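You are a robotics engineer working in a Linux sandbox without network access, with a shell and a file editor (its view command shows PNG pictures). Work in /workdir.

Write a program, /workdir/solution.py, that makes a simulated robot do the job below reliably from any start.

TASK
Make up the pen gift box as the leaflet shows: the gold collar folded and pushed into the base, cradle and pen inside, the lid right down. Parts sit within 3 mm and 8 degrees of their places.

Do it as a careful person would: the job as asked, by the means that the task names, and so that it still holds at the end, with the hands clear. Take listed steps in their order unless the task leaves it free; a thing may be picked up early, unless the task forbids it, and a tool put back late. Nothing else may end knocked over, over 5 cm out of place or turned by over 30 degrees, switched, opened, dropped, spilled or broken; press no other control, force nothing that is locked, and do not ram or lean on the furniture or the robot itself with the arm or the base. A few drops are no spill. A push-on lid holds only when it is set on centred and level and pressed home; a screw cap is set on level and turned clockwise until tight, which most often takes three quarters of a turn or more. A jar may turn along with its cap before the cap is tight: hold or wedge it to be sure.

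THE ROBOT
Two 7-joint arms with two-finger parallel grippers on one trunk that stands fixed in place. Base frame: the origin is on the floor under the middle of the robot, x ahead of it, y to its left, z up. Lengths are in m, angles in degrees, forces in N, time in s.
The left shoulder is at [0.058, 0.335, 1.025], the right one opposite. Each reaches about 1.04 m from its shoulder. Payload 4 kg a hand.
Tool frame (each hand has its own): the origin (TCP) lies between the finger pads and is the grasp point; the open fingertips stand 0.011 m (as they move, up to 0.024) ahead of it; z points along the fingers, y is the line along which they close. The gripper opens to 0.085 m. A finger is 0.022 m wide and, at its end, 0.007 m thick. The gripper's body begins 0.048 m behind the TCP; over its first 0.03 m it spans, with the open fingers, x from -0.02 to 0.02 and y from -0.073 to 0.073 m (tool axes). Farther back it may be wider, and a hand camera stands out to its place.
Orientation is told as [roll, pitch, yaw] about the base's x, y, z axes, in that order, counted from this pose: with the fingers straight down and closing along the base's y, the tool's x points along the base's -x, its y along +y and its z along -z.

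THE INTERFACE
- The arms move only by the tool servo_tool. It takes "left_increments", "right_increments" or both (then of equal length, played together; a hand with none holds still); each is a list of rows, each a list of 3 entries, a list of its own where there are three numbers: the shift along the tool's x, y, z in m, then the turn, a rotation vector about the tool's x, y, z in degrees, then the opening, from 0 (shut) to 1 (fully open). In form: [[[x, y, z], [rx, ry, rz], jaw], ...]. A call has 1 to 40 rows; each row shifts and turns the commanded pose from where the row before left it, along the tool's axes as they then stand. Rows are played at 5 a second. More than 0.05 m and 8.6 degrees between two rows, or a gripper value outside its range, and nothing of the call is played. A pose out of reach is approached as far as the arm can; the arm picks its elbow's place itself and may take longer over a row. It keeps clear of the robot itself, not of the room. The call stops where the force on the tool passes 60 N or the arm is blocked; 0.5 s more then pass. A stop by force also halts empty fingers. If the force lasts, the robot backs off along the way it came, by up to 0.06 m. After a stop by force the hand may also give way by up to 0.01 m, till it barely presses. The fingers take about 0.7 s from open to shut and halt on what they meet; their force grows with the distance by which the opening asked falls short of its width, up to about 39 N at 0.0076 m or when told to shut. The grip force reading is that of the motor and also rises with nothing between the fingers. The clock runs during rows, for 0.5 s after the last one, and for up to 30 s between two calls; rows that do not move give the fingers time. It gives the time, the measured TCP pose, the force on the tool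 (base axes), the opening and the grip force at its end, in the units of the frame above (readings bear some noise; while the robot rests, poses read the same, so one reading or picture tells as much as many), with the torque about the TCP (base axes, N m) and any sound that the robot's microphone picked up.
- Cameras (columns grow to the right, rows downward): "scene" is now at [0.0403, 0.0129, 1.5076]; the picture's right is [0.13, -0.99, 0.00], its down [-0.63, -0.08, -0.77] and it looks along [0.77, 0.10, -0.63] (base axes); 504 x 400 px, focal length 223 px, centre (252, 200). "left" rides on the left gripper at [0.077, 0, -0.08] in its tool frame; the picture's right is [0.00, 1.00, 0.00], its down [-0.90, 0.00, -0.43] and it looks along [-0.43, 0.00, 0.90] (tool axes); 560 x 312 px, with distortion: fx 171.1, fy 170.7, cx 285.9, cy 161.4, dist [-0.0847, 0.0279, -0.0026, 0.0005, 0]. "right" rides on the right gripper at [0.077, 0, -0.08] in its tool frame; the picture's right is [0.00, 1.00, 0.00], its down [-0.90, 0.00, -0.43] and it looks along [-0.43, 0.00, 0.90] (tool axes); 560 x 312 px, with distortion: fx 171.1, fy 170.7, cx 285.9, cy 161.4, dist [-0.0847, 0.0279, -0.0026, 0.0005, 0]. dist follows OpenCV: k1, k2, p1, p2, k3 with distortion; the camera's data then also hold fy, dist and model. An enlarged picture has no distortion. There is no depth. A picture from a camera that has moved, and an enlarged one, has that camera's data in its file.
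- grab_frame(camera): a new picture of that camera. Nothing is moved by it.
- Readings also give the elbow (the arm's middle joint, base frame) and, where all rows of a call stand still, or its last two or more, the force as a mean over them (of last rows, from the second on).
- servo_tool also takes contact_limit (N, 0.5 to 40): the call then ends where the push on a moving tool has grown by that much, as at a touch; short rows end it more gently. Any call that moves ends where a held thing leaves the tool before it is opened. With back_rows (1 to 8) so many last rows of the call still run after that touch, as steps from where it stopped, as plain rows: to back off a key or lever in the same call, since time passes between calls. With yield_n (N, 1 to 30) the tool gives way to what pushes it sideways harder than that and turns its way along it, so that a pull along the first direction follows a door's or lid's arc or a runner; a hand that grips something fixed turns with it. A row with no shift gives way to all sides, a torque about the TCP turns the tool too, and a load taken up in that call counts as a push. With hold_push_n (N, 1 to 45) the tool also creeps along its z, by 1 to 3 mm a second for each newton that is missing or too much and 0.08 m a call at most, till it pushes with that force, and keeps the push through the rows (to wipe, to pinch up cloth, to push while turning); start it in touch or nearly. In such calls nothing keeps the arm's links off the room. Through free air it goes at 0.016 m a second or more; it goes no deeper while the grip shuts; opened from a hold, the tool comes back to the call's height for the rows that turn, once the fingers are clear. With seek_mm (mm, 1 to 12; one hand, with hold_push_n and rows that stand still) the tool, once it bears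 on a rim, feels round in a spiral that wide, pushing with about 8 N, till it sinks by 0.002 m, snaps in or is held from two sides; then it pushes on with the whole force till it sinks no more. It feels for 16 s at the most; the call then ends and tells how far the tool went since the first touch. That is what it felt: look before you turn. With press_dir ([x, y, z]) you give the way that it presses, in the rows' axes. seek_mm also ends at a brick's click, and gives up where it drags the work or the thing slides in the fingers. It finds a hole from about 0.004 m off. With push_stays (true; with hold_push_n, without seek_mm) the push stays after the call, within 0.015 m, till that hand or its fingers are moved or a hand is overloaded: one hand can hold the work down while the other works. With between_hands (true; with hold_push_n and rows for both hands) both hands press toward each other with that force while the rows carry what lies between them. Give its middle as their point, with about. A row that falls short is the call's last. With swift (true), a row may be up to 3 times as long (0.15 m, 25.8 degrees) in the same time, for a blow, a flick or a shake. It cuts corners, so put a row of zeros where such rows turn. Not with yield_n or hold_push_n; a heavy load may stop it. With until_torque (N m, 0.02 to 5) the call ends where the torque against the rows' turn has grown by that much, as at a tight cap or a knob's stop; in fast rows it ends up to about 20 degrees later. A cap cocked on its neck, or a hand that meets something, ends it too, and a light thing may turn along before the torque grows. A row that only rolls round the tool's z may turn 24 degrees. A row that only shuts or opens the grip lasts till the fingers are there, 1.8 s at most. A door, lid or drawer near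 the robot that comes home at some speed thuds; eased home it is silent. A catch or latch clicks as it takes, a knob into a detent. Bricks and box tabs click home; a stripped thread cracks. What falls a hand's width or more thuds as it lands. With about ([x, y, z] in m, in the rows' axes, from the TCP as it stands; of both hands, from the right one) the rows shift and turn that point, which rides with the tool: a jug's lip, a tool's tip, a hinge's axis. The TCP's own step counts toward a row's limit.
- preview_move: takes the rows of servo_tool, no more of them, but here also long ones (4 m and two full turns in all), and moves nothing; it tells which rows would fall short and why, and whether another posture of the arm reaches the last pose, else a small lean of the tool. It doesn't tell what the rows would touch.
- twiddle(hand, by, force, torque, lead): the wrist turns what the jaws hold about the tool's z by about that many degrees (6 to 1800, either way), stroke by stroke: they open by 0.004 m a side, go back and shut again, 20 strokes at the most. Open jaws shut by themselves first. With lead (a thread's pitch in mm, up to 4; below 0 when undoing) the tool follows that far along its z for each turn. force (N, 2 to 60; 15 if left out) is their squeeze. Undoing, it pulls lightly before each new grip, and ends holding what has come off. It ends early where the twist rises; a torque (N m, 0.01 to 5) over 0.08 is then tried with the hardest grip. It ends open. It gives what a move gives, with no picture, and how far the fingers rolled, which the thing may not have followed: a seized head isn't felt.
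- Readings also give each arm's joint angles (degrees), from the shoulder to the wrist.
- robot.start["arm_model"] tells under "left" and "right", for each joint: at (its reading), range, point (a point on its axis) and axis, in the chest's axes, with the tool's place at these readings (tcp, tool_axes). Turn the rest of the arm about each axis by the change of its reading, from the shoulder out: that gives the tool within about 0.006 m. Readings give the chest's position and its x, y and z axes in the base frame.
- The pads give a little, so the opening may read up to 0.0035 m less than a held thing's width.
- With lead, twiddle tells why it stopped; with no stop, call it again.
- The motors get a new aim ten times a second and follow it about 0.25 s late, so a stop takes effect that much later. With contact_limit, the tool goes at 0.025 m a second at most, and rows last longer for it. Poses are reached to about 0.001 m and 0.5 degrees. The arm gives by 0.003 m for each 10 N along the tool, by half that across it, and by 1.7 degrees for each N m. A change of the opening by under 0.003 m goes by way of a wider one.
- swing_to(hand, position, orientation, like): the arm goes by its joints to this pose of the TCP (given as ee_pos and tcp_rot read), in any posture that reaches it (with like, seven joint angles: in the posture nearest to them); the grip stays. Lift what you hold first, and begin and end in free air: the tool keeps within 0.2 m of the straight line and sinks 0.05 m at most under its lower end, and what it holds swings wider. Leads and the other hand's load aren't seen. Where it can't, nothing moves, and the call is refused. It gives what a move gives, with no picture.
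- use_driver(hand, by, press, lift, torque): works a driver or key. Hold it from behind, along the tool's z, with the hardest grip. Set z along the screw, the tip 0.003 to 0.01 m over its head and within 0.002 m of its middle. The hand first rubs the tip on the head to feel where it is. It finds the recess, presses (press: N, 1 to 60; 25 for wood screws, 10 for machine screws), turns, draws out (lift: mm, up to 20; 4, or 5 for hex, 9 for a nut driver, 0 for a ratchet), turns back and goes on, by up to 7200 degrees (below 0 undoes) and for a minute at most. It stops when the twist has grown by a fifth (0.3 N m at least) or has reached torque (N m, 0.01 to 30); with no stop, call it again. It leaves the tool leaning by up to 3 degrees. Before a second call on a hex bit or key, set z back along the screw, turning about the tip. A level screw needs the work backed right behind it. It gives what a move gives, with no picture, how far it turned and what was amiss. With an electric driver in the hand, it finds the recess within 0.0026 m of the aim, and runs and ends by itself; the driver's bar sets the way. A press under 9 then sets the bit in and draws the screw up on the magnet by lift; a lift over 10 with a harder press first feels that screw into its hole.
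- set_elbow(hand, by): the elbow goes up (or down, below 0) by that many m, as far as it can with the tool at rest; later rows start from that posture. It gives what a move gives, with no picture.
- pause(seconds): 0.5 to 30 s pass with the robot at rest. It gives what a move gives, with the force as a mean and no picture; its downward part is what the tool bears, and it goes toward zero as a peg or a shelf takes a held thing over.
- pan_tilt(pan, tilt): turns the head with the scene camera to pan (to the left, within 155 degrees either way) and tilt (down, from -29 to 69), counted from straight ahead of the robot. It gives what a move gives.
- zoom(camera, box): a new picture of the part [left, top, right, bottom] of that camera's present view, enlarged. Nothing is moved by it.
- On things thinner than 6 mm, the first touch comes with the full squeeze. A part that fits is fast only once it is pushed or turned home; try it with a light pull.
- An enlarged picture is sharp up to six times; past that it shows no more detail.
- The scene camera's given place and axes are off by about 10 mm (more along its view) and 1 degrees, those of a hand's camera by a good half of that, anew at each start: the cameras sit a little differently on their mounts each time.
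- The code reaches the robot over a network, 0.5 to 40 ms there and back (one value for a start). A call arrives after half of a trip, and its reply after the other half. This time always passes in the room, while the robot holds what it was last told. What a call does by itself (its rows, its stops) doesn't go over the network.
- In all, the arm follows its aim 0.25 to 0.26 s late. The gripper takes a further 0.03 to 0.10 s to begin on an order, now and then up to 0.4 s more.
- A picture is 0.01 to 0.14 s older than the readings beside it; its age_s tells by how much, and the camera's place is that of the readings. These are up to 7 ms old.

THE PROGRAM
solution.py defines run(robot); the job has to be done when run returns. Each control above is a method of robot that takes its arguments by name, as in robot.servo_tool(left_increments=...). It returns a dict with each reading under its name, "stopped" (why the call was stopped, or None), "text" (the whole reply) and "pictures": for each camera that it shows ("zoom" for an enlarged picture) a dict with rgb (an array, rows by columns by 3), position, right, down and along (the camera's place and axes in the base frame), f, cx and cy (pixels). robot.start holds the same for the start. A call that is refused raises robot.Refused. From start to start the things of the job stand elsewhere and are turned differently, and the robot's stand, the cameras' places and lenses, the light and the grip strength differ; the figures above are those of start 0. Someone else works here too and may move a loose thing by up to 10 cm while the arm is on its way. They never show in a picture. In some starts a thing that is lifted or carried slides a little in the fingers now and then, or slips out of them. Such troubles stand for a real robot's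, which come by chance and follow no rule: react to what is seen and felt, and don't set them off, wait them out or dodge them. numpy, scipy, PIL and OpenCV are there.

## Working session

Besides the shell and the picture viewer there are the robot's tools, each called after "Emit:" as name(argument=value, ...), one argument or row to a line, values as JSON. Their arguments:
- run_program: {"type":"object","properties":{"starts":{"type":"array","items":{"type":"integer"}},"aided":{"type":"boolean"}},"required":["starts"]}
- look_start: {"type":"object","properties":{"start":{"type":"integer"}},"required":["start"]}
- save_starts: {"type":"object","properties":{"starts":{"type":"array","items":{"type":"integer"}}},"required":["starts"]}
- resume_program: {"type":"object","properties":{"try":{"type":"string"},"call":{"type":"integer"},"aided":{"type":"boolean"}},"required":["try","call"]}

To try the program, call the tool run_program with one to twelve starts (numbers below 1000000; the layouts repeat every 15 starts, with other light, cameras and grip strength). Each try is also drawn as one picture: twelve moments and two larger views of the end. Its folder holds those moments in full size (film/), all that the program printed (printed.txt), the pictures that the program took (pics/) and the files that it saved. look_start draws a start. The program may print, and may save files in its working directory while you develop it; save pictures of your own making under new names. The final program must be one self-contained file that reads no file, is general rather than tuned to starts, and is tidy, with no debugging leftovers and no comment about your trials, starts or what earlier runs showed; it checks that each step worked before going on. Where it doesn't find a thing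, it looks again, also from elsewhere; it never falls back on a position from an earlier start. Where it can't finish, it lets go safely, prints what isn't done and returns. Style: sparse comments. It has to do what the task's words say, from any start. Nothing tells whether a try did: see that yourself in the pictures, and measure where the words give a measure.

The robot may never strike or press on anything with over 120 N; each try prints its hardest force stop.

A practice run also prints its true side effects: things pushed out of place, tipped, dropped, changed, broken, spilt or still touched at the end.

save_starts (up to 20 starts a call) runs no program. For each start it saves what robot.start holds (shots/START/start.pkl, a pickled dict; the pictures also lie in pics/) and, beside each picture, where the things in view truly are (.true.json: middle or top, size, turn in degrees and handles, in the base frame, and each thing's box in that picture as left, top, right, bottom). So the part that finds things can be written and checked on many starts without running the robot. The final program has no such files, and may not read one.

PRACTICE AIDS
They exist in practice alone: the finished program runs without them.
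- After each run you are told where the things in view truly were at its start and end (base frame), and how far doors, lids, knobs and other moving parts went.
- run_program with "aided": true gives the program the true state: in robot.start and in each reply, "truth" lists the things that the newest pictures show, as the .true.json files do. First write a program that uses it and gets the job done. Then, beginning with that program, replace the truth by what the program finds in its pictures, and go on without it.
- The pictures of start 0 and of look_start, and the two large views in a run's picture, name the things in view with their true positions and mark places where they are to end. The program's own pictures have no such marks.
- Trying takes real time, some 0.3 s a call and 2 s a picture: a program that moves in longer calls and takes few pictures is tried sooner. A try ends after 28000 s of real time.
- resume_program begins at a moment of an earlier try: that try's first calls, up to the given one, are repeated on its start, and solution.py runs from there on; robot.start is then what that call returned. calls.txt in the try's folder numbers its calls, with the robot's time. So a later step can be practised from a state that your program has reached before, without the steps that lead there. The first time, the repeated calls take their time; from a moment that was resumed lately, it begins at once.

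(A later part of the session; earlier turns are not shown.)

Emit:
resume_program(
  try="036_start33",
  call=313,
  aided=true,
)

```text
start 33: the program ran to its end; ended at 444 s after 24 calls; force stops 0; side effects: pb lid is still touched; picture: runs/044_start33/film.png
truly, at the start (base frame, m): pen box base middle [0.832, 0.013, 0.752], turned 120.0 degrees; gold card collar middle [0.684, -0.04, 0.753], turned -106.0 degrees; velvet pen cradle middle [0.768, 0.297, 0.751], turned 122.0 degrees; lacquer pen middle [0.568, -0.2, 0.751], turned -85.0 degrees; pen box lid middle [0.787, -0.297, 0.75], turned 130.0 degrees; pen rest middle [0.568, -0.2, 0.745], turned -85.0 degrees; gold card collar right wall middle [0.656, -0.135, 0.753], turned to -0.0 degrees (shut 90.0, open 0.0); gold card collar front wall middle [0.644, -0.028, 0.753], turned to -0.0 degrees (shut 90.0, open 0.0); gold card collar left wall middle [0.711, 0.055, 0.753], turned to -0.0 degrees (shut 90.0, open 0.0)
truly, at the end (base frame, m): pen box base middle [0.591, 0.054, 0.752], turned 75.0 degrees; velvet pen cradle middle [0.591, 0.054, 0.755], turned 75.0 degrees; pen box lid middle [0.592, 0.057, 0.774], turned -105.0 degrees; gold card collar front wall middle [0.566, 0.061, 0.76], turned to 88.8 degrees (shut 90.0, open 0.0); gold card collar back wall middle [0.616, 0.048, 0.76], turned to 89.5 degrees (shut 90.0, open 0.0); gold card collar left wall middle [0.612, 0.134, 0.76], turned to 90.5 degrees (shut 90.0, open 0.0); wooden block middle [0.684, -0.04, 0.746], turned -106.0 degrees; pen rest middle [0.569, -0.2, 0.745], turned -82.0 degrees
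truly, parts that move: gold card collar right wall turns from 90 (shut) to 0 (open) degrees: -0 at the start, -0 to -0 on the way, -0 at the end; gold card collar front wall turns from 90 (shut) to 0 (open) degrees: -0 at the start, -0 to 89 on the way, 88.8 at the end; gold card collar left wall turns from 90 (shut) to 0 (open) degrees: -0 at the start, -0 to 90.5 on the way, 90.5 at the end; gold card collar back wall turns from 90 (shut) to 0 (open) degrees: 87.7 at the start, 87.7 to 89.7 on the way, 89.5 at the end
8.] F [ 0.4 -0.1  6.3] T [ 0.08  0.16 -0.06] None
   t 430.1 tcp [ 2.7 -0.6 -6.7] lid-base [ 2.9  0.8 34. ] tilt 1 base [592.  58.] F [-0.7  0.1  8.8] T [ 0.12  0.2  -0.02] None
   t 430.8 tcp [ 2.8 -0.8 -6.8] lid-base [ 2.9  0.8 33. ] tilt 1 base [592.  58.] F [-1.1  0.7 12. ] T [0.13 0.28 0.01] None
   t 431.6 tcp [  2.4  -0.2 -12.6] lid-base [ 2.9  0.8 28. ] tilt 4 base [591.  58.] F [ 0.2 -0.8  8. ] T [0.08 0.31 0.  ] None
   t 432.3 tcp [  2.6  -0.2 -12.6] lid-base [ 3.2 -0.2 28. ] tilt 4 base [591.  58.] F [-1.2  0.5 10. ] T [0.17 0.27 0.01] None
   t 433.1 tcp [  2.7  -0.3 -12.7] lid-base [ 3.2 -0.2 28. ] tilt 4 base [591.  58.] F [-1.8  1.2 12.2] T [0.14 0.26 0.01] None
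   t 433.8 tcp [  2.8  -0.6 -12.8] lid-base [ 3.2 -0.2 28. ] tilt 4 base [591.  58.] F [-2.6  2.3 15.8] T [0.22 0.21 0.02] None
shift
   t 434.6 tcp [  2.8  -0.5 -12.9] lid-base [ 3.2 -0.2 28. ] tilt 4 base [591.  58.] F [-0.9  0.7 12.6] T [0.16 0.22 0.02] None
   t 435.3 tcp [  2.8  -0.5 -12.8] lid-base [ 3.2 -0.2 28. ] tilt 4 base [591.  58.] F [ 1.3 -1.4 10.7] T [0.13 0.18 0.02] None
   t 436.0 tcp [  2.6  -0.3 -12.8] lid-base [ 3.2 -0.2 28. ] tilt 4 base [591.  58.] F [ 1.8 -1.3  7.3] T [0.1  0.12 0.  ] None
   t 436.8 tcp [ -0.2   0.4 -12.5] lid-base [ 2.9  0.8 28. ] tilt 4 base [590.  55.] F [ 2.  -0.6  5.8] T [0.06 0.1  0.  ] None
   t 437.5 tcp [ -0.4   0.2 -12.6] lid-base [ 2.9  0.8 28. ] tilt 4 base [590.  55.] F [0.6 0.2 7.3] T [ 0.1   0.06 -0.03] None
   t 438.3 tcp [ -0.8   0.3 -12.7] lid-base [ 2.9  0.8 28. ] tilt 4 base [590.  55.] F [2.4 0.  5.9] T [ 0.1   0.07 -0.01] None
   t 439.1 tcp [ -0.9  -0.  -12.8] lid-base [ 3.2 -0.2 28. ] tilt 4 base [590.  54.] F [-0.4  1.8 10.6] T [ 0.08  0.2  -0.02] None
   t 439.9 tcp [ -0.9  -0.2 -12.9] lid-base [ 3.2 -0.2 28. ] tilt 4 base [590.  54.] F [ 0.2  1.8 11.9] T [ 0.13  0.2  -0.04] None
   t 440.6 tcp [ -0.8  -0.5 -12.8] lid-base [ 3.2 -0.2 28. ] tilt 4 base [590.  54.] F [-0.1  2.4 15.7] T [ 0.16  0.18 -0.05] None
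   t 441.4 tcp [ -0.7  -0.7 -12.9] lid-base [ 3.2 -0.2 28. ] tilt 4 base [590.  54.] F [-0.9  1.1 15.5] T [ 0.19  0.15 -0.01] None
   t 442.1 tcp [ -0.7  -0.9 -13. ] lid-base [ 3.2 -0.2 28. ] tilt 4 base [590.  54.] F [-2.5  2.5 18.4] T [0.25 0.14 0.01] None
   t 442.8 tcp [ -1.7  -0.9 -19.1] lid-base [ 3.2 -0.2 22. ] tilt 0 base [590.  54.] F [1.3 0.3 8.8] T [ 0.02 -0.32 -0.03] None
   t 443.6 tcp [ -1.7  -1.  -19.1] lid-base [ 3.2 -0.2 22. ] tilt 0 base [591.  54.] F [ 0.2  1.5 11.7] T [ 0.14 -0.32 -0.01] None
```

```bash
cd /workdir; cut -c1-130 runs/044_start33/printed.txt
```

```text
t 427.1 tcp [ 2.4 -0.4 -5.9] lid-base [ 2.9  0.8 34. ] tilt 0 base [592.  58.] F [-0.3 -0.7  0.4] T [-0.04  0.01  0.  ] None
   t 427.9 tcp [ 2.7 -0.6 -6.4] lid-base [ 2.9  0.8 34. ] tilt 0 base [592.  58.] F [-0.3 -0.1  2.1] T [-0.    0.04 -0.07] None
   t 428.6 tcp [ 2.3 -0.6 -6.5] lid-base [ 2.9  0.8 34. ] tilt 1 base [592.  58.] F [ 1.1 -0.7  3.5] T [ 0.01  0.11 -0.01] None
   t 429.4 tcp [ 2.5 -0.6 -6.6] lid-base [ 2.9  0.8 34. ] tilt 1 base [592.  58.] F [ 0.4 -0.1  6.3] T [ 0.08  0.16 -0.06] None
   t 430.1 tcp [ 2.7 -0.6 -6.7] lid-base [ 2.9  0.8 34. ] tilt 1 base [592.  58.] F [-0.7  0.1  8.8] T [ 0.12  0.2  -0.02] None
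   t 430.8 tcp [ 2.8 -0.8 -6.8] lid-base [ 2.9  0.8 33. ] tilt 1 base [592.  58.] F [-1.1  0.7 12. ] T [0.13 0.28 0.01] None
   t 431.6 tcp [  2.4  -0.2 -12.6] lid-base [ 2.9  0.8 28. ] tilt 4 base [591.  58.] F [ 0.2 -0.8  8. ] T [0.08 0.31 0.  ] None
   t 432.3 tcp [  2.6  -0.2 -12.6] lid-base [ 3.2 -0.2 28. ] tilt 4 base [591.  58.] F [-1.2  0.5 10. ] T [0.17 0.27 0.01] None
   t 433.1 tcp [  2.7  -0.3 -12.7] lid-base [ 3.2 -0.2 28. ] tilt 4 base [591.  58.] F [-1.8  1.2 12.2] T [0.14 0.26 0.01] None
   t 433.8 tcp [  2.8  -0.6 -12.8] lid-base [ 3.2 -0.2 28. ] tilt 4 base [591.  58.] F [-2.6  2.3 15.8] T [0.22 0.21 0.02] None
shift
   t 434.6 tcp [  2.8  -0.5 -12.9] lid-base [ 3.2 -0.2 28. ] tilt 4 base [591.  58.] F [-0.9  0.7 12.6] T [0.16 0.22 0.02] None
   t 435.3 tcp [  2.8  -0.5 -12.8] lid-base [ 3.2 -0.2 28. ] tilt 4 base [591.  58.] F [ 1.3 -1.4 10.7] T [0.13 0.18 0.02] None
   t 436.0 tcp [  2.6  -0.3 -12.8] lid-base [ 3.2 -0.2 28. ] tilt 4 base [591.  58.] F [ 1.8 -1.3  7.3] T [0.1  0.12 0.  ] None
   t 436.8 tcp [ -0.2   0.4 -12.5] lid-base [ 2.9  0.8 28. ] tilt 4 base [590.  55.] F [ 2.  -0.6  5.8] T [0.06 0.1  0.  ] None
   t 437.5 tcp [ -0.4   0.2 -12.6] lid-base [ 2.9  0.8 28. ] tilt 4 base [590.  55.] F [0.6 0.2 7.3] T [ 0.1   0.06 -0.03] None
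   t 438.3 tcp [ -0.8   0.3 -12.7] lid-base [ 2.9  0.8 28. ] tilt 4 base [590.  55.] F [2.4 0.  5.9] T [ 0.1   0.07 -0.01] None
   t 439.1 tcp [ -0.9  -0.  -12.8] lid-base [ 3.2 -0.2 28. ] tilt 4 base [590.  54.] F [-0.4  1.8 10.6] T [ 0.08  0.2  -0.02] None
   t 439.9 tcp [ -0.9  -0.2 -12.9] lid-base [ 3.2 -0.2 28. ] tilt 4 base [590.  54.] F [ 0.2  1.8 11.9] T [ 0.13  0.2  -0.04] None
   t 440.6 tcp [ -0.8  -0.5 -12.8] lid-base [ 3.2 -0.2 28. ] tilt 4 base [590.  54.] F [-0.1  2.4 15.7] T [ 0.16  0.18 -0.05] None
   t 441.4 tcp [ -0.7  -0.7 -12.9] lid-base [ 3.2 -0.2 28. ] tilt 4 base [590.  54.] F [-0.9  1.1 15.5] T [ 0.19  0.15 -0.01] None
   t 442.1 tcp [ -0.7  -0.9 -13. ] lid-base [ 3.2 -0.2 28. ] tilt 4 base [590.  54.] F [-2.5  2.5 18.4] T [0.25 0.14 0.01] None
   t 442.8 tcp [ -1.7  -0.9 -19.1] lid-base [ 3.2 -0.2 22. ] tilt 0 base [590.  54.] F [1.3 0.3 8.8] T [ 0.02 -0.32 -0.03] None
   t 443.6 tcp [ -1.7  -1.  -19.1] lid-base [ 3.2 -0.2 22. ] tilt 0 base [591.  54.] F [ 0.2  1.5 11.7] T [ 0.14 -0.32 -0.01] None
```

```bash
cd /workdir; wc -l dev/src/*; cat dev/src/10_geom.py dev/src/20_arm.py
```

```text
   69 dev/src/10_geom.py
  227 dev/src/20_arm.py
  191 dev/src/30_shapes.py
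  243 dev/src/40_vision.py
  405 dev/src/50_bench.py
  602 dev/src/60_job.py
   79 dev/src/90_debug.py
 1816 total
"""Makes up the pen gift box: collar folded into the base, cradle and pen inside, lid on."""
from collections import namedtuple
from contextlib import suppress
from itertools import product

import cv2
import numpy as np
from scipy.spatial import ConvexHull
from scipy.spatial.transform import Rotation

X, Y, Z = np.eye(3)
OPEN = 0.085
CAMERA_AT = np.array([0.077, 0.0, -0.08])
CAMERA_AXES = np.array([[0.0, 1.0, 0.0], [-0.902, 0.0, -0.431], [-0.431, 0.0, 0.902]]).T


class Setback(Exception):
    """A step did not work out; the table has to be looked at again."""


def unit(v):
    return np.asarray(v, float) / np.linalg.norm(v)


def cos(degrees):
    return np.cos(np.radians(degrees))


def sin(degrees):
    return np.sin(np.radians(degrees))


def wrap(degrees, period=360):
    return (degrees + period / 2) % period - period / 2


def heading(degrees):
    return np.array([cos(degrees), sin(degrees), 0.0])


def bearing(v):
    return np.degrees(np.arctan2(v[1], v[0]))


def spin(degrees):
    """Rotation matrix of a rotation vector in degrees."""
    return cv2.Rodrigues(np.radians(np.asarray(degrees, float)))[0]


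def turn_of(R):
    return Rotation.from_matrix(R).as_rotvec(degrees=True)


def frame(z, x):
    z = unit(z)
    x = unit(x - z * (z @ x))
    return np.c_[x, np.cross(z, x), z]


def downward(azimuth, tilt=0.0):
    """Tool pointing down, camera toward the azimuth, fingers leaning that way by the tilt."""
    return frame(heading(azimuth) * sin(tilt) - Z * cos(tilt), heading(azimuth))


def fingertip(gap):
    """How far the fingertips stand ahead of the TCP at an opening."""
    return np.interp(gap, [0, 0.02, 0.04, 0.058, 0.072, OPEN], [0.0237, 0.0235, 0.022, 0.0188, 0.015, 0.011])


class Chain:
    """Kinematics of one arm, with the last joint unlimited."""

    def __init__(self, model, chest):
        self.zero = np.radians(model['at'])
        self.low, self.high = np.radians(model['range']).T
        self.low[6], self.high[6] = -np.inf, np.inf
        self.points = np.array(model['point']) + chest
        self.axes = np.array([unit(a) for a in model['axis']])
        self.tcp, self.tool = np.array(model['tcp']) + chest, np.array(model['tool_axes']).T

    def forward(self, q):
        R, t, points, axes = np.eye(3), np.zeros(3), [], []
        turns = Rotation.from_rotvec(self.axes * (q - self.zero)[:, None]).as_matrix()
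        for point, axis, turn in zip(self.points, self.axes, turns):
            points.append(R @ point + t)
            axes.append(R @ axis)
            t, R = t + R @ (point - turn @ point), R @ turn
        return R @ self.tcp + t, R @ self.tool, np.array(points), np.array(axes)

    def inverse(self, p, R, q):
        for _ in range(25):
            at, tool, points, axes = self.forward(q)
            error = np.r_[p - at, 0.3 * np.radians(turn_of(R @ tool.T))]
            if np.linalg.norm(error) < 0.002:
                break
            J = np.r_[np.cross(axes, at - points).T, 0.3 * axes.T]
            for _ in range(2):
                step = J.T @ np.linalg.solve(J @ J.T + 1e-4 * np.eye(6), error)
                J[:, (q + step > self.high) | (q + step < self.low)] = 0
            q = np.clip(q + step * 0.3 / max(0.3, np.abs(step).max()), self.low, self.high)
        return q


class Arm:
    """One arm. p, R and gap are its commanded position, axes and opening; load is what it holds, in the tool frame."""
    WRIST, REACH, FOLDED = 0.3095, 0.722, 0.27

    def __init__(self, rig, name):
        self.rig, self.name = rig, name
        self.side = 1 if name == 'left' else -1
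        self.chain = Chain(rig.now['arm_model'][name], np.array(rig.now['chest position']))
        self.shoulder = self.chain.points[1]
        self.gap, self.load, self.origin = OPEN, None, None
        self.sync()

    def read(self, key):
        return np.array(self.rig.now[f'{self.name}_{key}'], float)

    @property
    def pos(self):
        return self.read('ee_pos')

    @property
    def axes(self):
        return Rotation.from_euler('xyz', self.read('tcp_rot'), degrees=True).as_matrix() @ np.diag([-1.0, 1.0, -1.0])

    @property
    def width(self):
        return float(self.read('width'))

    @property
    def force(self):
        return self.read('ft_force')

    @property
    def carried(self):
        return self.load.carried_by(self.pos, self.axes)

    @property
    def gripping(self):
        return self.width > self.gap + (0.0006 if self.gap == 0 else 0.002)

    @property
    def astray(self):
        return np.linalg.norm(self.pos - self.p) > 0.01 or np.linalg.norm(turn_of(self.axes @ self.R.T)) > 5

    def carry(self, thing):
        self.load = thing.seen_from(self.pos, self.axes)

    def sync(self):
        self.p, self.R = self.pos, self.axes

    def body(self, whole):
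        """Convex parts of the gripper, or of the whole arm, where they now are."""
        p, R = self.pos, self.axes
        parts = [p + points @ R.T for points in gripper_shape(self.width)]
        if whole:
            joints = [self.shoulder, self.read('elbow'), p - self.WRIST * R[:, 2], p - 0.13 * R[:, 2]]
            ball = np.array([0.064 * unit(way) for way in product((-1, 0, 1), repeat=3) if any(way)])
            parts += [np.r_[a + ball, b + ball] for a, b in zip(joints, joints[1:])]
            parts.append(p + block((0.02, 0.105), 0.05, (-0.125, -0.068)) @ R.T)
        return parts

    def spare_reach(self, p, R):
        span = np.linalg.norm(p - self.WRIST * R[:, 2] - self.shoulder)
        return min(self.REACH - span, span - self.FOLDED)

    def within_reach(self, p, R):
        """The position moved level, toward or away from the shoulder, until the arm reaches it."""
        outward = p - self.WRIST * R[:, 2] - self.shoulder
        level = np.hypot(*outward[:2])
        least, most = (np.sqrt(max(span ** 2 - outward[2] ** 2, 0.01)) for span in (self.FOLDED, self.REACH))
        return p + unit(outward * [1, 1, 0]) * (np.clip(level, least, most) - level)

    def rows(self, poses):
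        rows, (p, R) = [], (self.p, self.R)
        for p1, R1, gap in poses:
            rows.append([(R.T @ (p1 - p)).tolist(), turn_of(R.T @ R1).tolist(), float(np.clip(gap / OPEN, 0, 1))])
            p, R = p1, R1
        return rows

    def line(self, p=None, R=None, gap=None, step=0.04, rows=1):
        """Poses along a straight move from the commanded pose."""
        shift = np.zeros(3) if p is None else p - self.p
        turn = np.zeros(3) if R is None else turn_of(R @ self.R.T)
        widen = 0.0 if gap is None else gap - self.gap
        n = int(np.ceil(max(rows, np.linalg.norm(shift) / step - 1e-6, np.linalg.norm(turn) / 8)))
        return [(self.p + shift * t, spin(turn * t) @ self.R, self.gap + widen * t) for t in np.arange(1, n + 1) / n]

    def move(self, p=None, R=None, gap=None, step=0.04, rows=1):
        self.rig.play({self: self.line(p, R, gap, step, rows)})

    def lower(self, p, force, beyond=0.0):
        """Goes down to p and a way beyond, until it pushes with the force; gives how far over p it ends."""
        free, end = self.force[2], p - Z * beyond
        if self.rig.play({self: self.line(end, step=0.003 if force < 5 else 0.002)}, contact_limit=force):
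            while self.p[2] > end[2] + 1e-6 and self.force[2] - free < force:
                self.move(np.r_[p[:2], max(end[2], self.p[2] - 0.002)])
        return self.pos[2] - p[2]

    def settle(self, tolerance=0.0006, tries=3):
        """Makes up for the arm's own error at the commanded pose."""
        p, R = self.p, self.R
        for _ in range(tries):
            if np.linalg.norm(self.pos - p) < tolerance and np.linalg.norm(turn_of(self.axes @ R.T)) < 0.35:
                break
            self.sync()
            self.move(p, R, rows=2)

    def sweep(self, p, R):
        """Poses to p, R that turn about the vertical the way round that the wrist allows."""
        x, y, z, w = Rotation.from_matrix(R @ self.R.T).as_quat()
        yaw = wrap(2 * np.degrees(np.arctan2(z, w)))
        lean = turn_of(spin(-yaw * Z) @ R @ self.R.T)

        def pose(t, yaw):
            axes = spin(yaw * t * Z) @ spin(lean * t) @ self.R
            return self.within_reach(self.p + (p - self.p) * t, axes), axes, self.gap

        def wrist_strain(yaw):
            q, worst = np.radians(self.read('joint angles')), 0.0
            for t in np.linspace(0, 1, 3 + int(abs(yaw) / 30))[1:]:
                q = self.chain.inverse(*pose(t, yaw)[:2], q)
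                worst = max(worst, abs(np.degrees(q[6])))
            return worst

        if wrist_strain(yaw) > 172:
            yaw = min(yaw, yaw - np.copysign(360, yaw), key=wrist_strain)
        n = int(max(np.linalg.norm(p - self.p) / 0.035, np.hypot(yaw, np.linalg.norm(lean)) / 8)) + 1
        return [pose(t, yaw) for t in np.arange(1, n + 1) / n]

    def travel(self, p, R, gap=None):
        self.gap = self.gap if gap is None else gap
        poses = self.sweep(p, R)
        self.rig.play({self: poses + poses[-1:]})

    def raise_elbow(self, height):
        if self.read('elbow')[2] < height - 0.02:
            self.rig.call('set_elbow', hand=self.name, by=float(height - self.read('elbow')[2]))

    def unwind(self, posture):
        """Brings the joints back toward a posture that leaves them room, with the tool where it is."""
        if np.abs(self.read('joint angles') - posture).max() > 20:
            with suppress(Setback):
                self.rig.call('swing_to', hand=self.name, position=self.pos.tolist(), orientation=self.read('tcp_rot').tolist(), like=posture)
            self.sync()


class Rig:
    """The robot with its latest readings."""

    def __init__(self, robot):
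        self.robot, self.now, self.still = robot, dict(robot.start), True
        self.left, self.right = self.arms = Arm(self, 'left'), Arm(self, 'right')

    def call(self, tool, **arguments):
        try:
            reply = getattr(self.robot, tool)(**arguments)
        except self.robot.Refused as refusal:
            raise Setback(f'{tool} was refused: {refusal}')
        self.now.update(reply)
        self.still = tool in ('pause', 'zoom', 'grab_frame')
        return reply

    def rest(self):
        if not self.still:
            self.call('pause', seconds=0.5)

    def other(self, arm):
        return self.right if arm is self.left else self.left

    def play(self, ways, **options):
        """Plays equally long lists of poses, one for each arm. True if an asked-for touch ended it."""
        repeats = 0
        while all(ways.values()):
            rows = {f'{arm.name}_increments': arm.rows(way[:40]) for arm, way in ways.items()}
            reply = self.call('servo_tool', **rows, **options)
            for arm, way in ways.items():
                arm.p, arm.R, arm.gap = way[:40][-1]
            why = reply['stopped'] or next((key for key in reply if 'out of reach' in key and any(arm.astray for arm in ways)), None)
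            if not why:
                ways = {arm: way[40:] for arm, way in ways.items()}
                continue
            for arm in ways:
                arm.sync()
            if 'as much as was asked' in why:
                return True
            repeats += 1
            if 'left the tool' not in why or any(arm.load for arm in ways) or repeats > 2:
                raise Setback(why)
            arm, way = next(iter(ways.items()))
            near = int(np.argmin([np.linalg.norm(p - arm.p) + 0.003 * np.linalg.norm(turn_of(R @ arm.R.T)) for p, R, _ in way]))
            ways = {arm: way[near:] for arm, way in ways.items()}
        return False
```

```bash
cd /workdir; cat dev/src/60_job.py | head -420
```

```text
class Job(Bench):
    """The steps of the leaflet."""
    CREASED, SPRUNG, HELD, PINCH = 40, 53, 60, 0.034

    def __init__(self, robot):
        super().__init__(robot)
        self.measured = None

    def placing_reach(self, box):
        """The reach that the worse hand has to spare when it sets something into the box."""
        lean = box.facing(Y).yaw
        return min(arm.spare_reach(box.p + Z * 0.11, downward(lean + 90 + 90 * arm.side, 25)) for arm in self.arms)

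    def tray_reach(self, place):
        """The reach to spare when both hands hold the tray over a place."""
        if abs(wrap(place.yaw - 90, 180)) > 35:
            return -1.0
        tray = Thing('collar', place.p + Z * 0.05, place.facing(Y).R, [self.HELD] * 4)
        return min(arm.spare_reach(*self.pinch_pose(arm, tray, k)) for arm, k in zip(self.arms, (2, 3)))

    def working_reach(self, box):
        """The reach to spare for the next work on the box where it stands."""
        if abs(wrap(box.yaw - 90, 180)) > 35 or box.lean > 2 or box.p[2] > self.table + 0.004:
            return -1.0
        if box.name != 'base':
            return self.placing_reach(box)
        pressing = max(arm.spare_reach(box.p + Z * 0.06, downward(box.facing(Y).yaw - 90, 12)) for arm in self.arms)
        return min(pressing, self.tray_reach(box))

    def handy(self, spot):
        """The reach to spare at a new place for a thing: what is needed, and what is wished for."""
        placing = self.placing_reach(spot)
        return (self.working_reach(spot) - 0.01, placing - 0.025) if spot.name == self.box else (placing + 0.1, 0)

    def shift(self, name):
        """Moves a thing to a free place within easy reach."""
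        spot = self.free_spot(name, self.handy)
        if name == self.box:
            self.measured = None
        arm = self.take(name, self.approach(name, spot))
        self.put_down(arm, spot)
        if name == self.box:
            self.measure_box(arm)
        self.park(arm)

    def seated(self, name):
        box = self.things[self.box]
        return Thing(name, box.at(Z * SEATS[name]), box.R)

    def measure(self, name, arm):
        """Measures a thing from two places; gives the views."""
        views = []
        self.park(self.rig.other(arm))
        for _ in range(6):
            self.things.update({part: self.seated(part) for part in self.packed})
            self.look_from(arm, self.things[name].p + Z * 0.02, 0, 42 if views else 14)
            views = self.sight(name, arm, views)
            if len(views) == 2:
                return views
        raise Setback(f'the {name} does not lie still')

    def measure_box(self, arm):
        """Measures the box and what is in it."""
        views = self.measure(self.box, arm)
        for view in views:
            view.about = view.others(self.box) + solids(self.box, self.things[self.box].parts())
        for name in self.packed:
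            self.things[name] = fit(views, self.seated(name), [0.003, 0.001, 0.001, 0, 2, 1, *KINDS[name].play], 0.005)
            DBG.fit('packed', views, self.things[name])  #DBG
        self.measured = self.things[self.box]
        self.aim_scene(self.measured)

    def box_stands(self, view, within=0.0025):
        """Whether the scene camera shows the box where it was measured."""
        box = self.measured
        if not box or box is not self.things.get(self.box):
            return False
        seen = fit([view], box, [0.008, 0.008, 0, 0, 0, 4], 0.008)
        DBG.say('stands', seen.match, (seen.p - box.p) * 1e3, wrap(seen.yaw - box.yaw, 180))  #DBG
        return seen.match > 0.45 and np.linalg.norm(seen.p - box.p) < within and abs(wrap(seen.yaw - box.yaw)) < 2

    def hides_box(self, name):
        """Whether a part has come to lie across the box where that was last measured."""
        hidden, place = self.box not in self.things, self.last_place(name)
        if self.measured is None or place is None or not self.measured.covers(place, 0.1) or (name in ('cradle', 'pen') and not hidden):
            return False
        box = self.things.setdefault(self.box, self.measured)
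        across = any(box.covers(point, -0.004) for point in self.find(name).spread(0.9))
        if hidden and not across:
            self.lose(self.box, box.p)
        return across

    def prepare(self, name):
        """Looks over the table before a part goes in, and sees to it that the box stands measured and within reach."""
        loose = [part for part in SEATS if part not in self.packed and self.box in ('base', 'base' if part == 'collar' else 'box')]
        self.survey(self.box, *loose, 'rest')
        stands = self.box_stands(self.overview)
        if not stands and name in loose and self.hides_box(name):
            if name != 'collar':
                self.shift(name)
            elif self.creased():
                self.shift_tray()
            else:
                return
            self.survey(self.box, *loose, 'rest')
        for _ in range(4):
            box = self.find(self.box)
            if self.working_reach(box) < 0.003:
                self.shift(self.box)
            elif not stands:
                self.measure_box(self.nearest(box.p))
            else:
                return
            stands = True
        raise Setback('the box does not stay within reach')

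    def goal_for(self, name):
        """The place of a part: under the middle of the collar's top edges, or for the pen in its cradle."""
        box = self.things[self.box]
        if name == 'pen':
            shift = (self.things['cradle'].p - box.p) @ box.R * [0.5, 0.5, 0]
        else:
            edges = [crease + axes[:, 0] * FLAP for crease, axes in (flap_frame(k, box.form[k]) for k in range(4))]
            shift = [(edges[2][0] + edges[3][0]) / 2, (edges[0][1] + edges[1][1]) / 2]
        return self.seated(name).nudged(shift)

    def fetch(self, name):
        grip = self.approach(name, self.goal_for(name))
        if grip.blocker in (self.box, *SEATS):
            self.shift(grip.blocker)
            grip = self.approach(name, self.goal_for(name))
        arm = self.take(name, grip)
        if abs(arm.load.R[1, 0]) > sin(3):
            raise Setback(f'the {name} sits askew in the fingers')
        return arm

    def hover(self, arm):
        """Holds the load just over its place, and gives the tool pose at that place."""
        name, height, top = arm.load.name, self.CARRY, KINDS[self.box].height
        for _ in range(7):
            goal = self.turned_for(arm, arm.load, self.goal_for(name))
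            p, R = arm.load.hand_for(goal)
            if arm.spare_reach(p + Z * (top - SEATS[name]), R) < -0.004:
                raise Setback('the box is out of reach')
            arm.travel(p + Z * (height - SEATS[name]), R)
            view = self.picture('scene', np.r_[self.things[self.box].points(), arm.carried.points()], 0.02)
            if not self.box_stands(view):
                arm.travel(arm.p + Y * arm.side * 0.26 + Z * (self.CARRY + 0.02 - height), R)
                self.measure_box(self.rig.other(arm))
                self.park(self.rig.other(arm))
                height = self.CARRY
                continue
            self.check_load(arm, view)
            before, (p, R) = (p, R), arm.load.hand_for(goal)
            if np.linalg.norm(p - before[0]) < 0.002 and np.linalg.norm(turn_of(R @ before[1].T)) < 1.5 and height < self.CARRY:
                break
            height = top + 0.012
        else:
            raise Setback(f'the {name} does not come to rest over the box')
        arm.move(p + Z * (top + 0.004 - SEATS[name]), R, rows=2)
        arm.settle(0.0005, 4)
        DBG.say('poised', name, DBG.off(name, goal))  #DBG
        return p, R

    def presser(self, thing, height, gap):
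        """A hand, brought over the thing, and its pose with both fingertips on the long axis at that height."""
        arms = sorted(self.arms, key=lambda arm: -arm.side * thing.p[1])
        options = [(arm, downward(thing.facing(Y).yaw - 90, tilt)) for tilt in (0, 6, 12) for arm in arms]
        arm, R = next((option for option in options if option[0].spare_reach(thing.p + Z * 0.07, option[1]) > 0), options[-2])
        self.park(self.rig.other(arm))
        p = thing.p + Z * height + R[:, 0] * (0.011 if R[2, 0] > 0.01 else 0) - R[:, 2] * fingertip(gap)
        self.rise(arm, 0.1)
        arm.travel(np.r_[p[:2], self.table + 0.12], R, gap)
        return arm, p, R

    def pinch_pose(self, arm, collar, k, bend=None, out=PINCH):
        """The tool pose that pinches a flap over its top edge."""
        crease, axes = collar.flap(k, bend)
        return crease + axes[:, 0] * out, frame(-axes[:, 0], axes[:, 1] * (arm.side if k < 2 else -arm.side))

    def wall_pose(self, collar, k, bend, back=0.088):
        """The tool pose that pinches a long wall from its end."""
        crease, axes = collar.flap(k, bend)
        away = np.sign(collar.flap(k, 0)[1][0, 0])
        return crease + axes[:, 0] * 0.021 - collar.R[:, 0] * back, frame(collar.R[:, 0], axes[:, 0] * away)

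    def creased(self):
        return min(self.find('collar').form[2:]) > 20

    def plan_edge_grip(self, collar, arms):
        options = []
        for arm, way, tilt in product(arms, (1, -1), (0, 14)):
            turned = collar.facing(collar.R[:, 0] * way)
            crease, axes = turned.flap(2)
            R = downward(turned.yaw + 180, tilt)
            tip = crease + axes[:, 0] * 0.021 + R[:, 2] * 0.009
            sunk = self.table + 0.011 * sin(tilt) - tip[2]
            if sunk > 0:
                tip += Z * sunk + R[:, 0] * 0.02 * sin(tilt) * [1, 1, 0]
            p = tip - R[:, 2] * fingertip(0.047)
            swing = wrap(bearing(R[:, 0]) - bearing(p - arm.shoulder))
            spare = arm.spare_reach(p + Z * 0.05, R)
            if turned.form[2] < 20 and spare > 0 and abs(swing) < 130:
                depth, _ = self.crowding(p + finger_points(0.064) @ R.T, 'collar', 'support')
                options.append((tilt / 14 + abs(swing) / 90 + max(0, 0.03 - spare) * 30 + 1200 * depth, arm, p, R, turned, sunk > 0.004))
        if not options:
            raise Setback('no tab of the collar is within reach')
        return min(options, key=lambda option: option[0])[1:]

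    def take_blank(self):
        """Grips a flat end tab across its edges and lifts the collar."""
        views = []
        for _ in range(7):
            arm, p, R, collar, on_table = self.plan_edge_grip(self.things['collar'], [arm] if views else self.arms)
            if len(views) == 2:
                break
            self.park(self.rig.other(arm))
            self.rise(arm, 0.07)
            arm.travel(p + Z * (0.05 if views else 0.11), R, 0.064)
            views = self.sight('collar', arm, views)
        else:
            raise Setback('the collar does not lie still')
        arm.travel(p + Z * 0.022, R, 0.056 if on_table else 0.064)
        self.grasp(arm, p, R, collar, 0.006 * on_table)
        arm.move(arm.p + Z * 0.05, step=0.012)
        return arm

    def tray_place(self):
        """A place where both hands reach the creased collar: its block, unless that is unhandy and there is room elsewhere."""
        support = self.things['support']
        place = self.lying('collar', support.p, support.yaw, BLOCK_HEIGHT)
        if self.tray_reach(place) < 0.01 or self.crowding(place.spread(), 'support', 'collar')[1]:
            with suppress(Setback):
                return self.free_spot('collar', lambda spot: (self.tray_reach(spot) - 0.01, 0))
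        return place

    def plan_wall_grip(self, collar, place):
        options = []
        for arm, way in product(self.arms, (1, -1)):
            tray = collar.facing(way * collar.R[:, 0])
            poses = [self.pinch_pose(arm, at, 0, tray.form[0], 0.04) for at in (tray, place.facing(Y))]
            spare = min(arm.spare_reach(p + lift, R) for p, R in poses for lift in (0, Z * 0.05 - R[:, 2] * 0.04))
            if spare > 0:
                p, R = poses[0]
                options.append((abs(wrap(bearing(R[:, 0]) - bearing(p - arm.shoulder))) + max(0, 0.04 - spare) * 3000, arm, p, R, tray))
        if not options:
            raise Setback('no wall of the collar is within reach')
        return min(options, key=lambda option: option[0])[1:]

    def line_up(self, arm, p, R):
        """Brings the fingers in front of a flap that is to be pinched at this pose."""
        self.rise(arm, 0.1)
        arm.travel(p - R[:, 2] * 0.04 + Z * 0.05, R, 0.016)
        arm.raise_elbow(self.table + 0.4)
        arm.move(p - R[:, 2] * 0.04, R)

    def shift_tray(self):
        """Moves the creased collar by a long wall to where both hands reach it."""
        place = self.tray_place()
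        arm, p, R, tray = self.plan_wall_grip(self.things['collar'], place)
        self.park(self.rig.other(arm))
        self.line_up(arm, p, R)
        self.pinch(arm, p, R)
        arm.carry(tray)
        arm.origin = place
        del self.things['collar']
        arm.move(arm.within_reach(p + Z * 0.05, R), step=0.012)
        arm.carry(self.see_collar(arm.carried, [arm]))
        self.put_back(arm)

    def take_tray(self):
        """Pinches both tabs of the creased collar where it lies; gives the tray."""
        for _ in range(3):
            self.measure('collar', self.nearest(self.things['collar'].p))
            tray = self.things['collar'].facing(Y)
            poses = {arm: self.pinch_pose(arm, tray, k, out=0.04) for arm, k in zip(self.arms, (2, 3))}
            fingers = np.vstack([p + finger_points(0.016) @ R.T for p, R in poses.values()])
            if self.tray_reach(tray) > 0 and tray.lean < 6 and not self.crowding(fingers, 'collar', 'support')[1]:
                break
            self.shift_tray()
        else:
            raise Setback('the collar does not come within reach of both hands')
        for arm in self.arms:
            self.line_up(arm, *poses[arm])
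        for arm in self.arms:
            self.pinch(arm, *poses[arm])
            arm.origin = tray
        del self.things['collar']
        return self.carry_tray(tray, tray, 0.05, 0.012)

    def see_collar(self, guess, arms, *more_views):
        """Measures the collar in the hands; it may droop from the tab at its +x end."""
        views = [*more_views, *[self.picture(arm.name, guess.points(), 0.015) for arm in arms]]
        play = (0.004, 0.003, 0.004, 3, 5, 2, 8, 8, 5, 5)
        collar = fit(views, guess, play, 0.012)
        if collar.match < 0.75:
            collar = best_of([collar] + [fit(views, guess.nudged([0, 0, -0.0016 * droop, 0, -droop]), play, 0.02) for droop in (-10, 0, 10, 20)])
        DBG.fit('held', views, collar)  #DBG
        if collar.match < 0.5:
            raise Setback('the collar does not sit in the fingers')
        self.bends = collar.form
        return collar

    def present(self, holder, station):
        """Holds the collar's floor at the station."""
        for _ in range(3):
            if not holder.gripping:
                raise Setback('the collar has slipped out')
            collar = self.see_collar(holder.carried, [holder])
            holder.carry(collar)
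            if np.linalg.norm(collar.at(-X * HINGE_X) - station.at(-X * HINGE_X)) < 0.0025 and np.linalg.norm(collar.p - station.p) < 0.002:
                break
            holder.sync()
            holder.move(*holder.load.hand_for(station), rows=3)
            holder.move(rows=1)
        return collar

    def pinch(self, arm, p, R):
        arm.settle(0.001)
        arm.move(p, R, step=0.015)
        arm.move(gap=0.0, rows=5)
        arm.move(rows=2)
        DBG.say('pinch', arm.name, arm.width, arm.force, self.rig.other(arm).force)  #DBG
        if not 0.0006 < arm.width < 0.004:
            raise Setback('the fingers missed the card')

    def crease_wall(self, holder, worker, collar, k):
        start = collar.form[k]
        worker.move(*self.wall_pose(collar, k, start, 0.135), 0.032)
        self.pinch(worker, *self.wall_pose(collar, k, start))
        bends = [*np.linspace(start, 112, 19)[1:], *np.linspace(112, 60, 8)[1:]]
        holder.load.form[k] = self.bends[k] = self.SPRUNG
        self.rig.play({worker: [(*self.wall_pose(collar, k, bend), 0.0) for bend in bends]})
        worker.move(gap=0.017, rows=3)
        worker.move(worker.p - collar.R[:, 0] * 0.06)

    def crease_tabs(self, holder, worker, collar):
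        """Takes a tab in each hand and bends both; gives the tray as it then hangs."""
        worker.move(*self.pinch_pose(worker, collar, 3, out=0.078), 0.036)
        self.pinch(worker, *self.pinch_pose(worker, collar, 3))
        worker.carry(collar)
        worker.origin, holder.load = holder.origin, None
        holder.move(gap=0.068, rows=3)
        holder.move(holder.p + Z * 0.04)
        seen = self.see_collar(collar.nudged([0, 0, -0.005, 0, 3.5, 0, 0, 0, -3.5, 3.5]), [holder])
        holder.move(holder.p + collar.R[:, 0] * 0.05)
        holder.travel(*self.pinch_pose(holder, seen, 2, out=0.09), 0.036)
        holder.raise_elbow(self.table + 0.4)
        self.pinch(holder, *self.pinch_pose(holder, seen, 2))
        holder.carry(seen)
        holder.move(*self.pinch_pose(holder, collar, 2, seen.form[2]), rows=3)
        turns = [(seen.form[2], collar.form[3]), (55, 115), (115, 55), (self.HELD, self.HELD)]
        bends = np.vstack([np.linspace(a, b, int(np.abs(np.subtract(a, b)).max() / 5) + 2)[1:] for a, b in zip(turns, turns[1:])])
        self.bends = np.r_[collar.form[:2], self.SPRUNG, self.SPRUNG]
        tray = Thing('collar', collar.p, collar.R, [*collar.form[:2], self.HELD, self.HELD])
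        try:
            self.rig.play({arm: [(*self.pinch_pose(arm, collar, k, bend), 0.0) for bend in bends[:, k - 2]] for arm, k in ((holder, 2), (worker, 3))})
        finally:
            for arm in self.arms:
                arm.carry(tray)
        DBG.say('swept', holder.force, worker.force)  #DBG
        return tray

    def carry_tray(self, tray, place, height, step=0.02):
        """Moves both hands together so that the tray comes to a height over a place."""
        p, R = place.p + Z * height, place.facing(tray.R[:, 0]).R
        turn = turn_of(R @ tray.R.T)
        n = int(max(np.linalg.norm(p - tray.p) / step, np.linalg.norm(turn) / 4)) + 1
        for arm in self.arms:
            arm.carry(tray)
        self.rig.play({arm: [(tray.p + (p - tray.p) * t + spin(turn * t) @ (arm.p - tray.p), spin(turn * t) @ arm.R, arm.gap)
                             for t in [*np.arange(1, n + 1) / n, 1.0]] for arm in self.arms})
        return tray.placed(p, R)

    def release_tray(self, tray):
        self.things['collar'] = Thing('collar', tray.p, tray.R, [*tray.form[:2], self.SPRUNG, self.SPRUNG])
        for arm in self.arms:
            arm.load = None
        self.rig.play({arm: arm.line(gap=0.017, rows=4) for arm in self.arms})
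        self.rig.play({arm: arm.line(arm.p - arm.R[:, 2] * 0.05, rows=4) for arm in self.arms})

    def off_centre(self, tray):
        """How far the worse end of the tray is beside its place over the base."""
        base = self.things['base'].facing(tray.R[:, 0])
        return max(np.abs((tray.at(end) - base.at(end)) @ base.R)[:2].max() for end in (X * HINGE_X, -X * HINGE_X))

    def set_tray(self, tray):
        base = self.things['base']
        tray = self.carry_tray(tray, base, 0.085)
        for height in (0.05, 0.03, 0.03, 0.03):
            tray = self.carry_tray(tray, base, height)
            if not self.box_stands(self.picture('scene', base.points(), 0.04), 0.007):
                raise Setback('the base has been moved')
            tray = self.see_collar(tray, self.arms)
            if height < 0.04 and self.off_centre(tray) < 0.001:
                break
        self.release_tray(self.carry_tray(tray, base, BASE_HEIGHT, 0.004))

    def fold_collar(self):
        """Creases all four walls in the air; gives the tray, held by both tabs."""
        holder = self.take_blank()
        worker = self.rig.other(holder)
        station = Thing('collar', [0.6, 0, self.table + 0.144], spin(90 * holder.side * Z))
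        holder.travel(*holder.load.hand_for(station))
        p, R = self.wall_pose(station, 0, 0, 0.17)
        worker.travel(p + Z * 0.04, R, 0.032)
        collar = self.present(holder, station)
        for k in sorted((0, 1), key=lambda k: station.flap(k, 0)[0][0]):
            for _ in range(3):
                if collar.form[k] < self.CREASED:
                    self.crease_wall(holder, worker, collar, k)
                    collar = self.present(holder, station)
        return self.crease_tabs(holder, worker, collar)

    def press_collar(self):
        base = self.things[self.box]
        arm, bottom, _ = self.presser(base, FLOOR + CARD, 0.076)
        if self.box == 'base':
            tray = self.things['collar'] = self.see_collar(self.things['collar'], [arm])
            DBG.say('on rim', self.off_centre(tray), tray.lean, DBG.where('base', 'collar'))  #DBG
```

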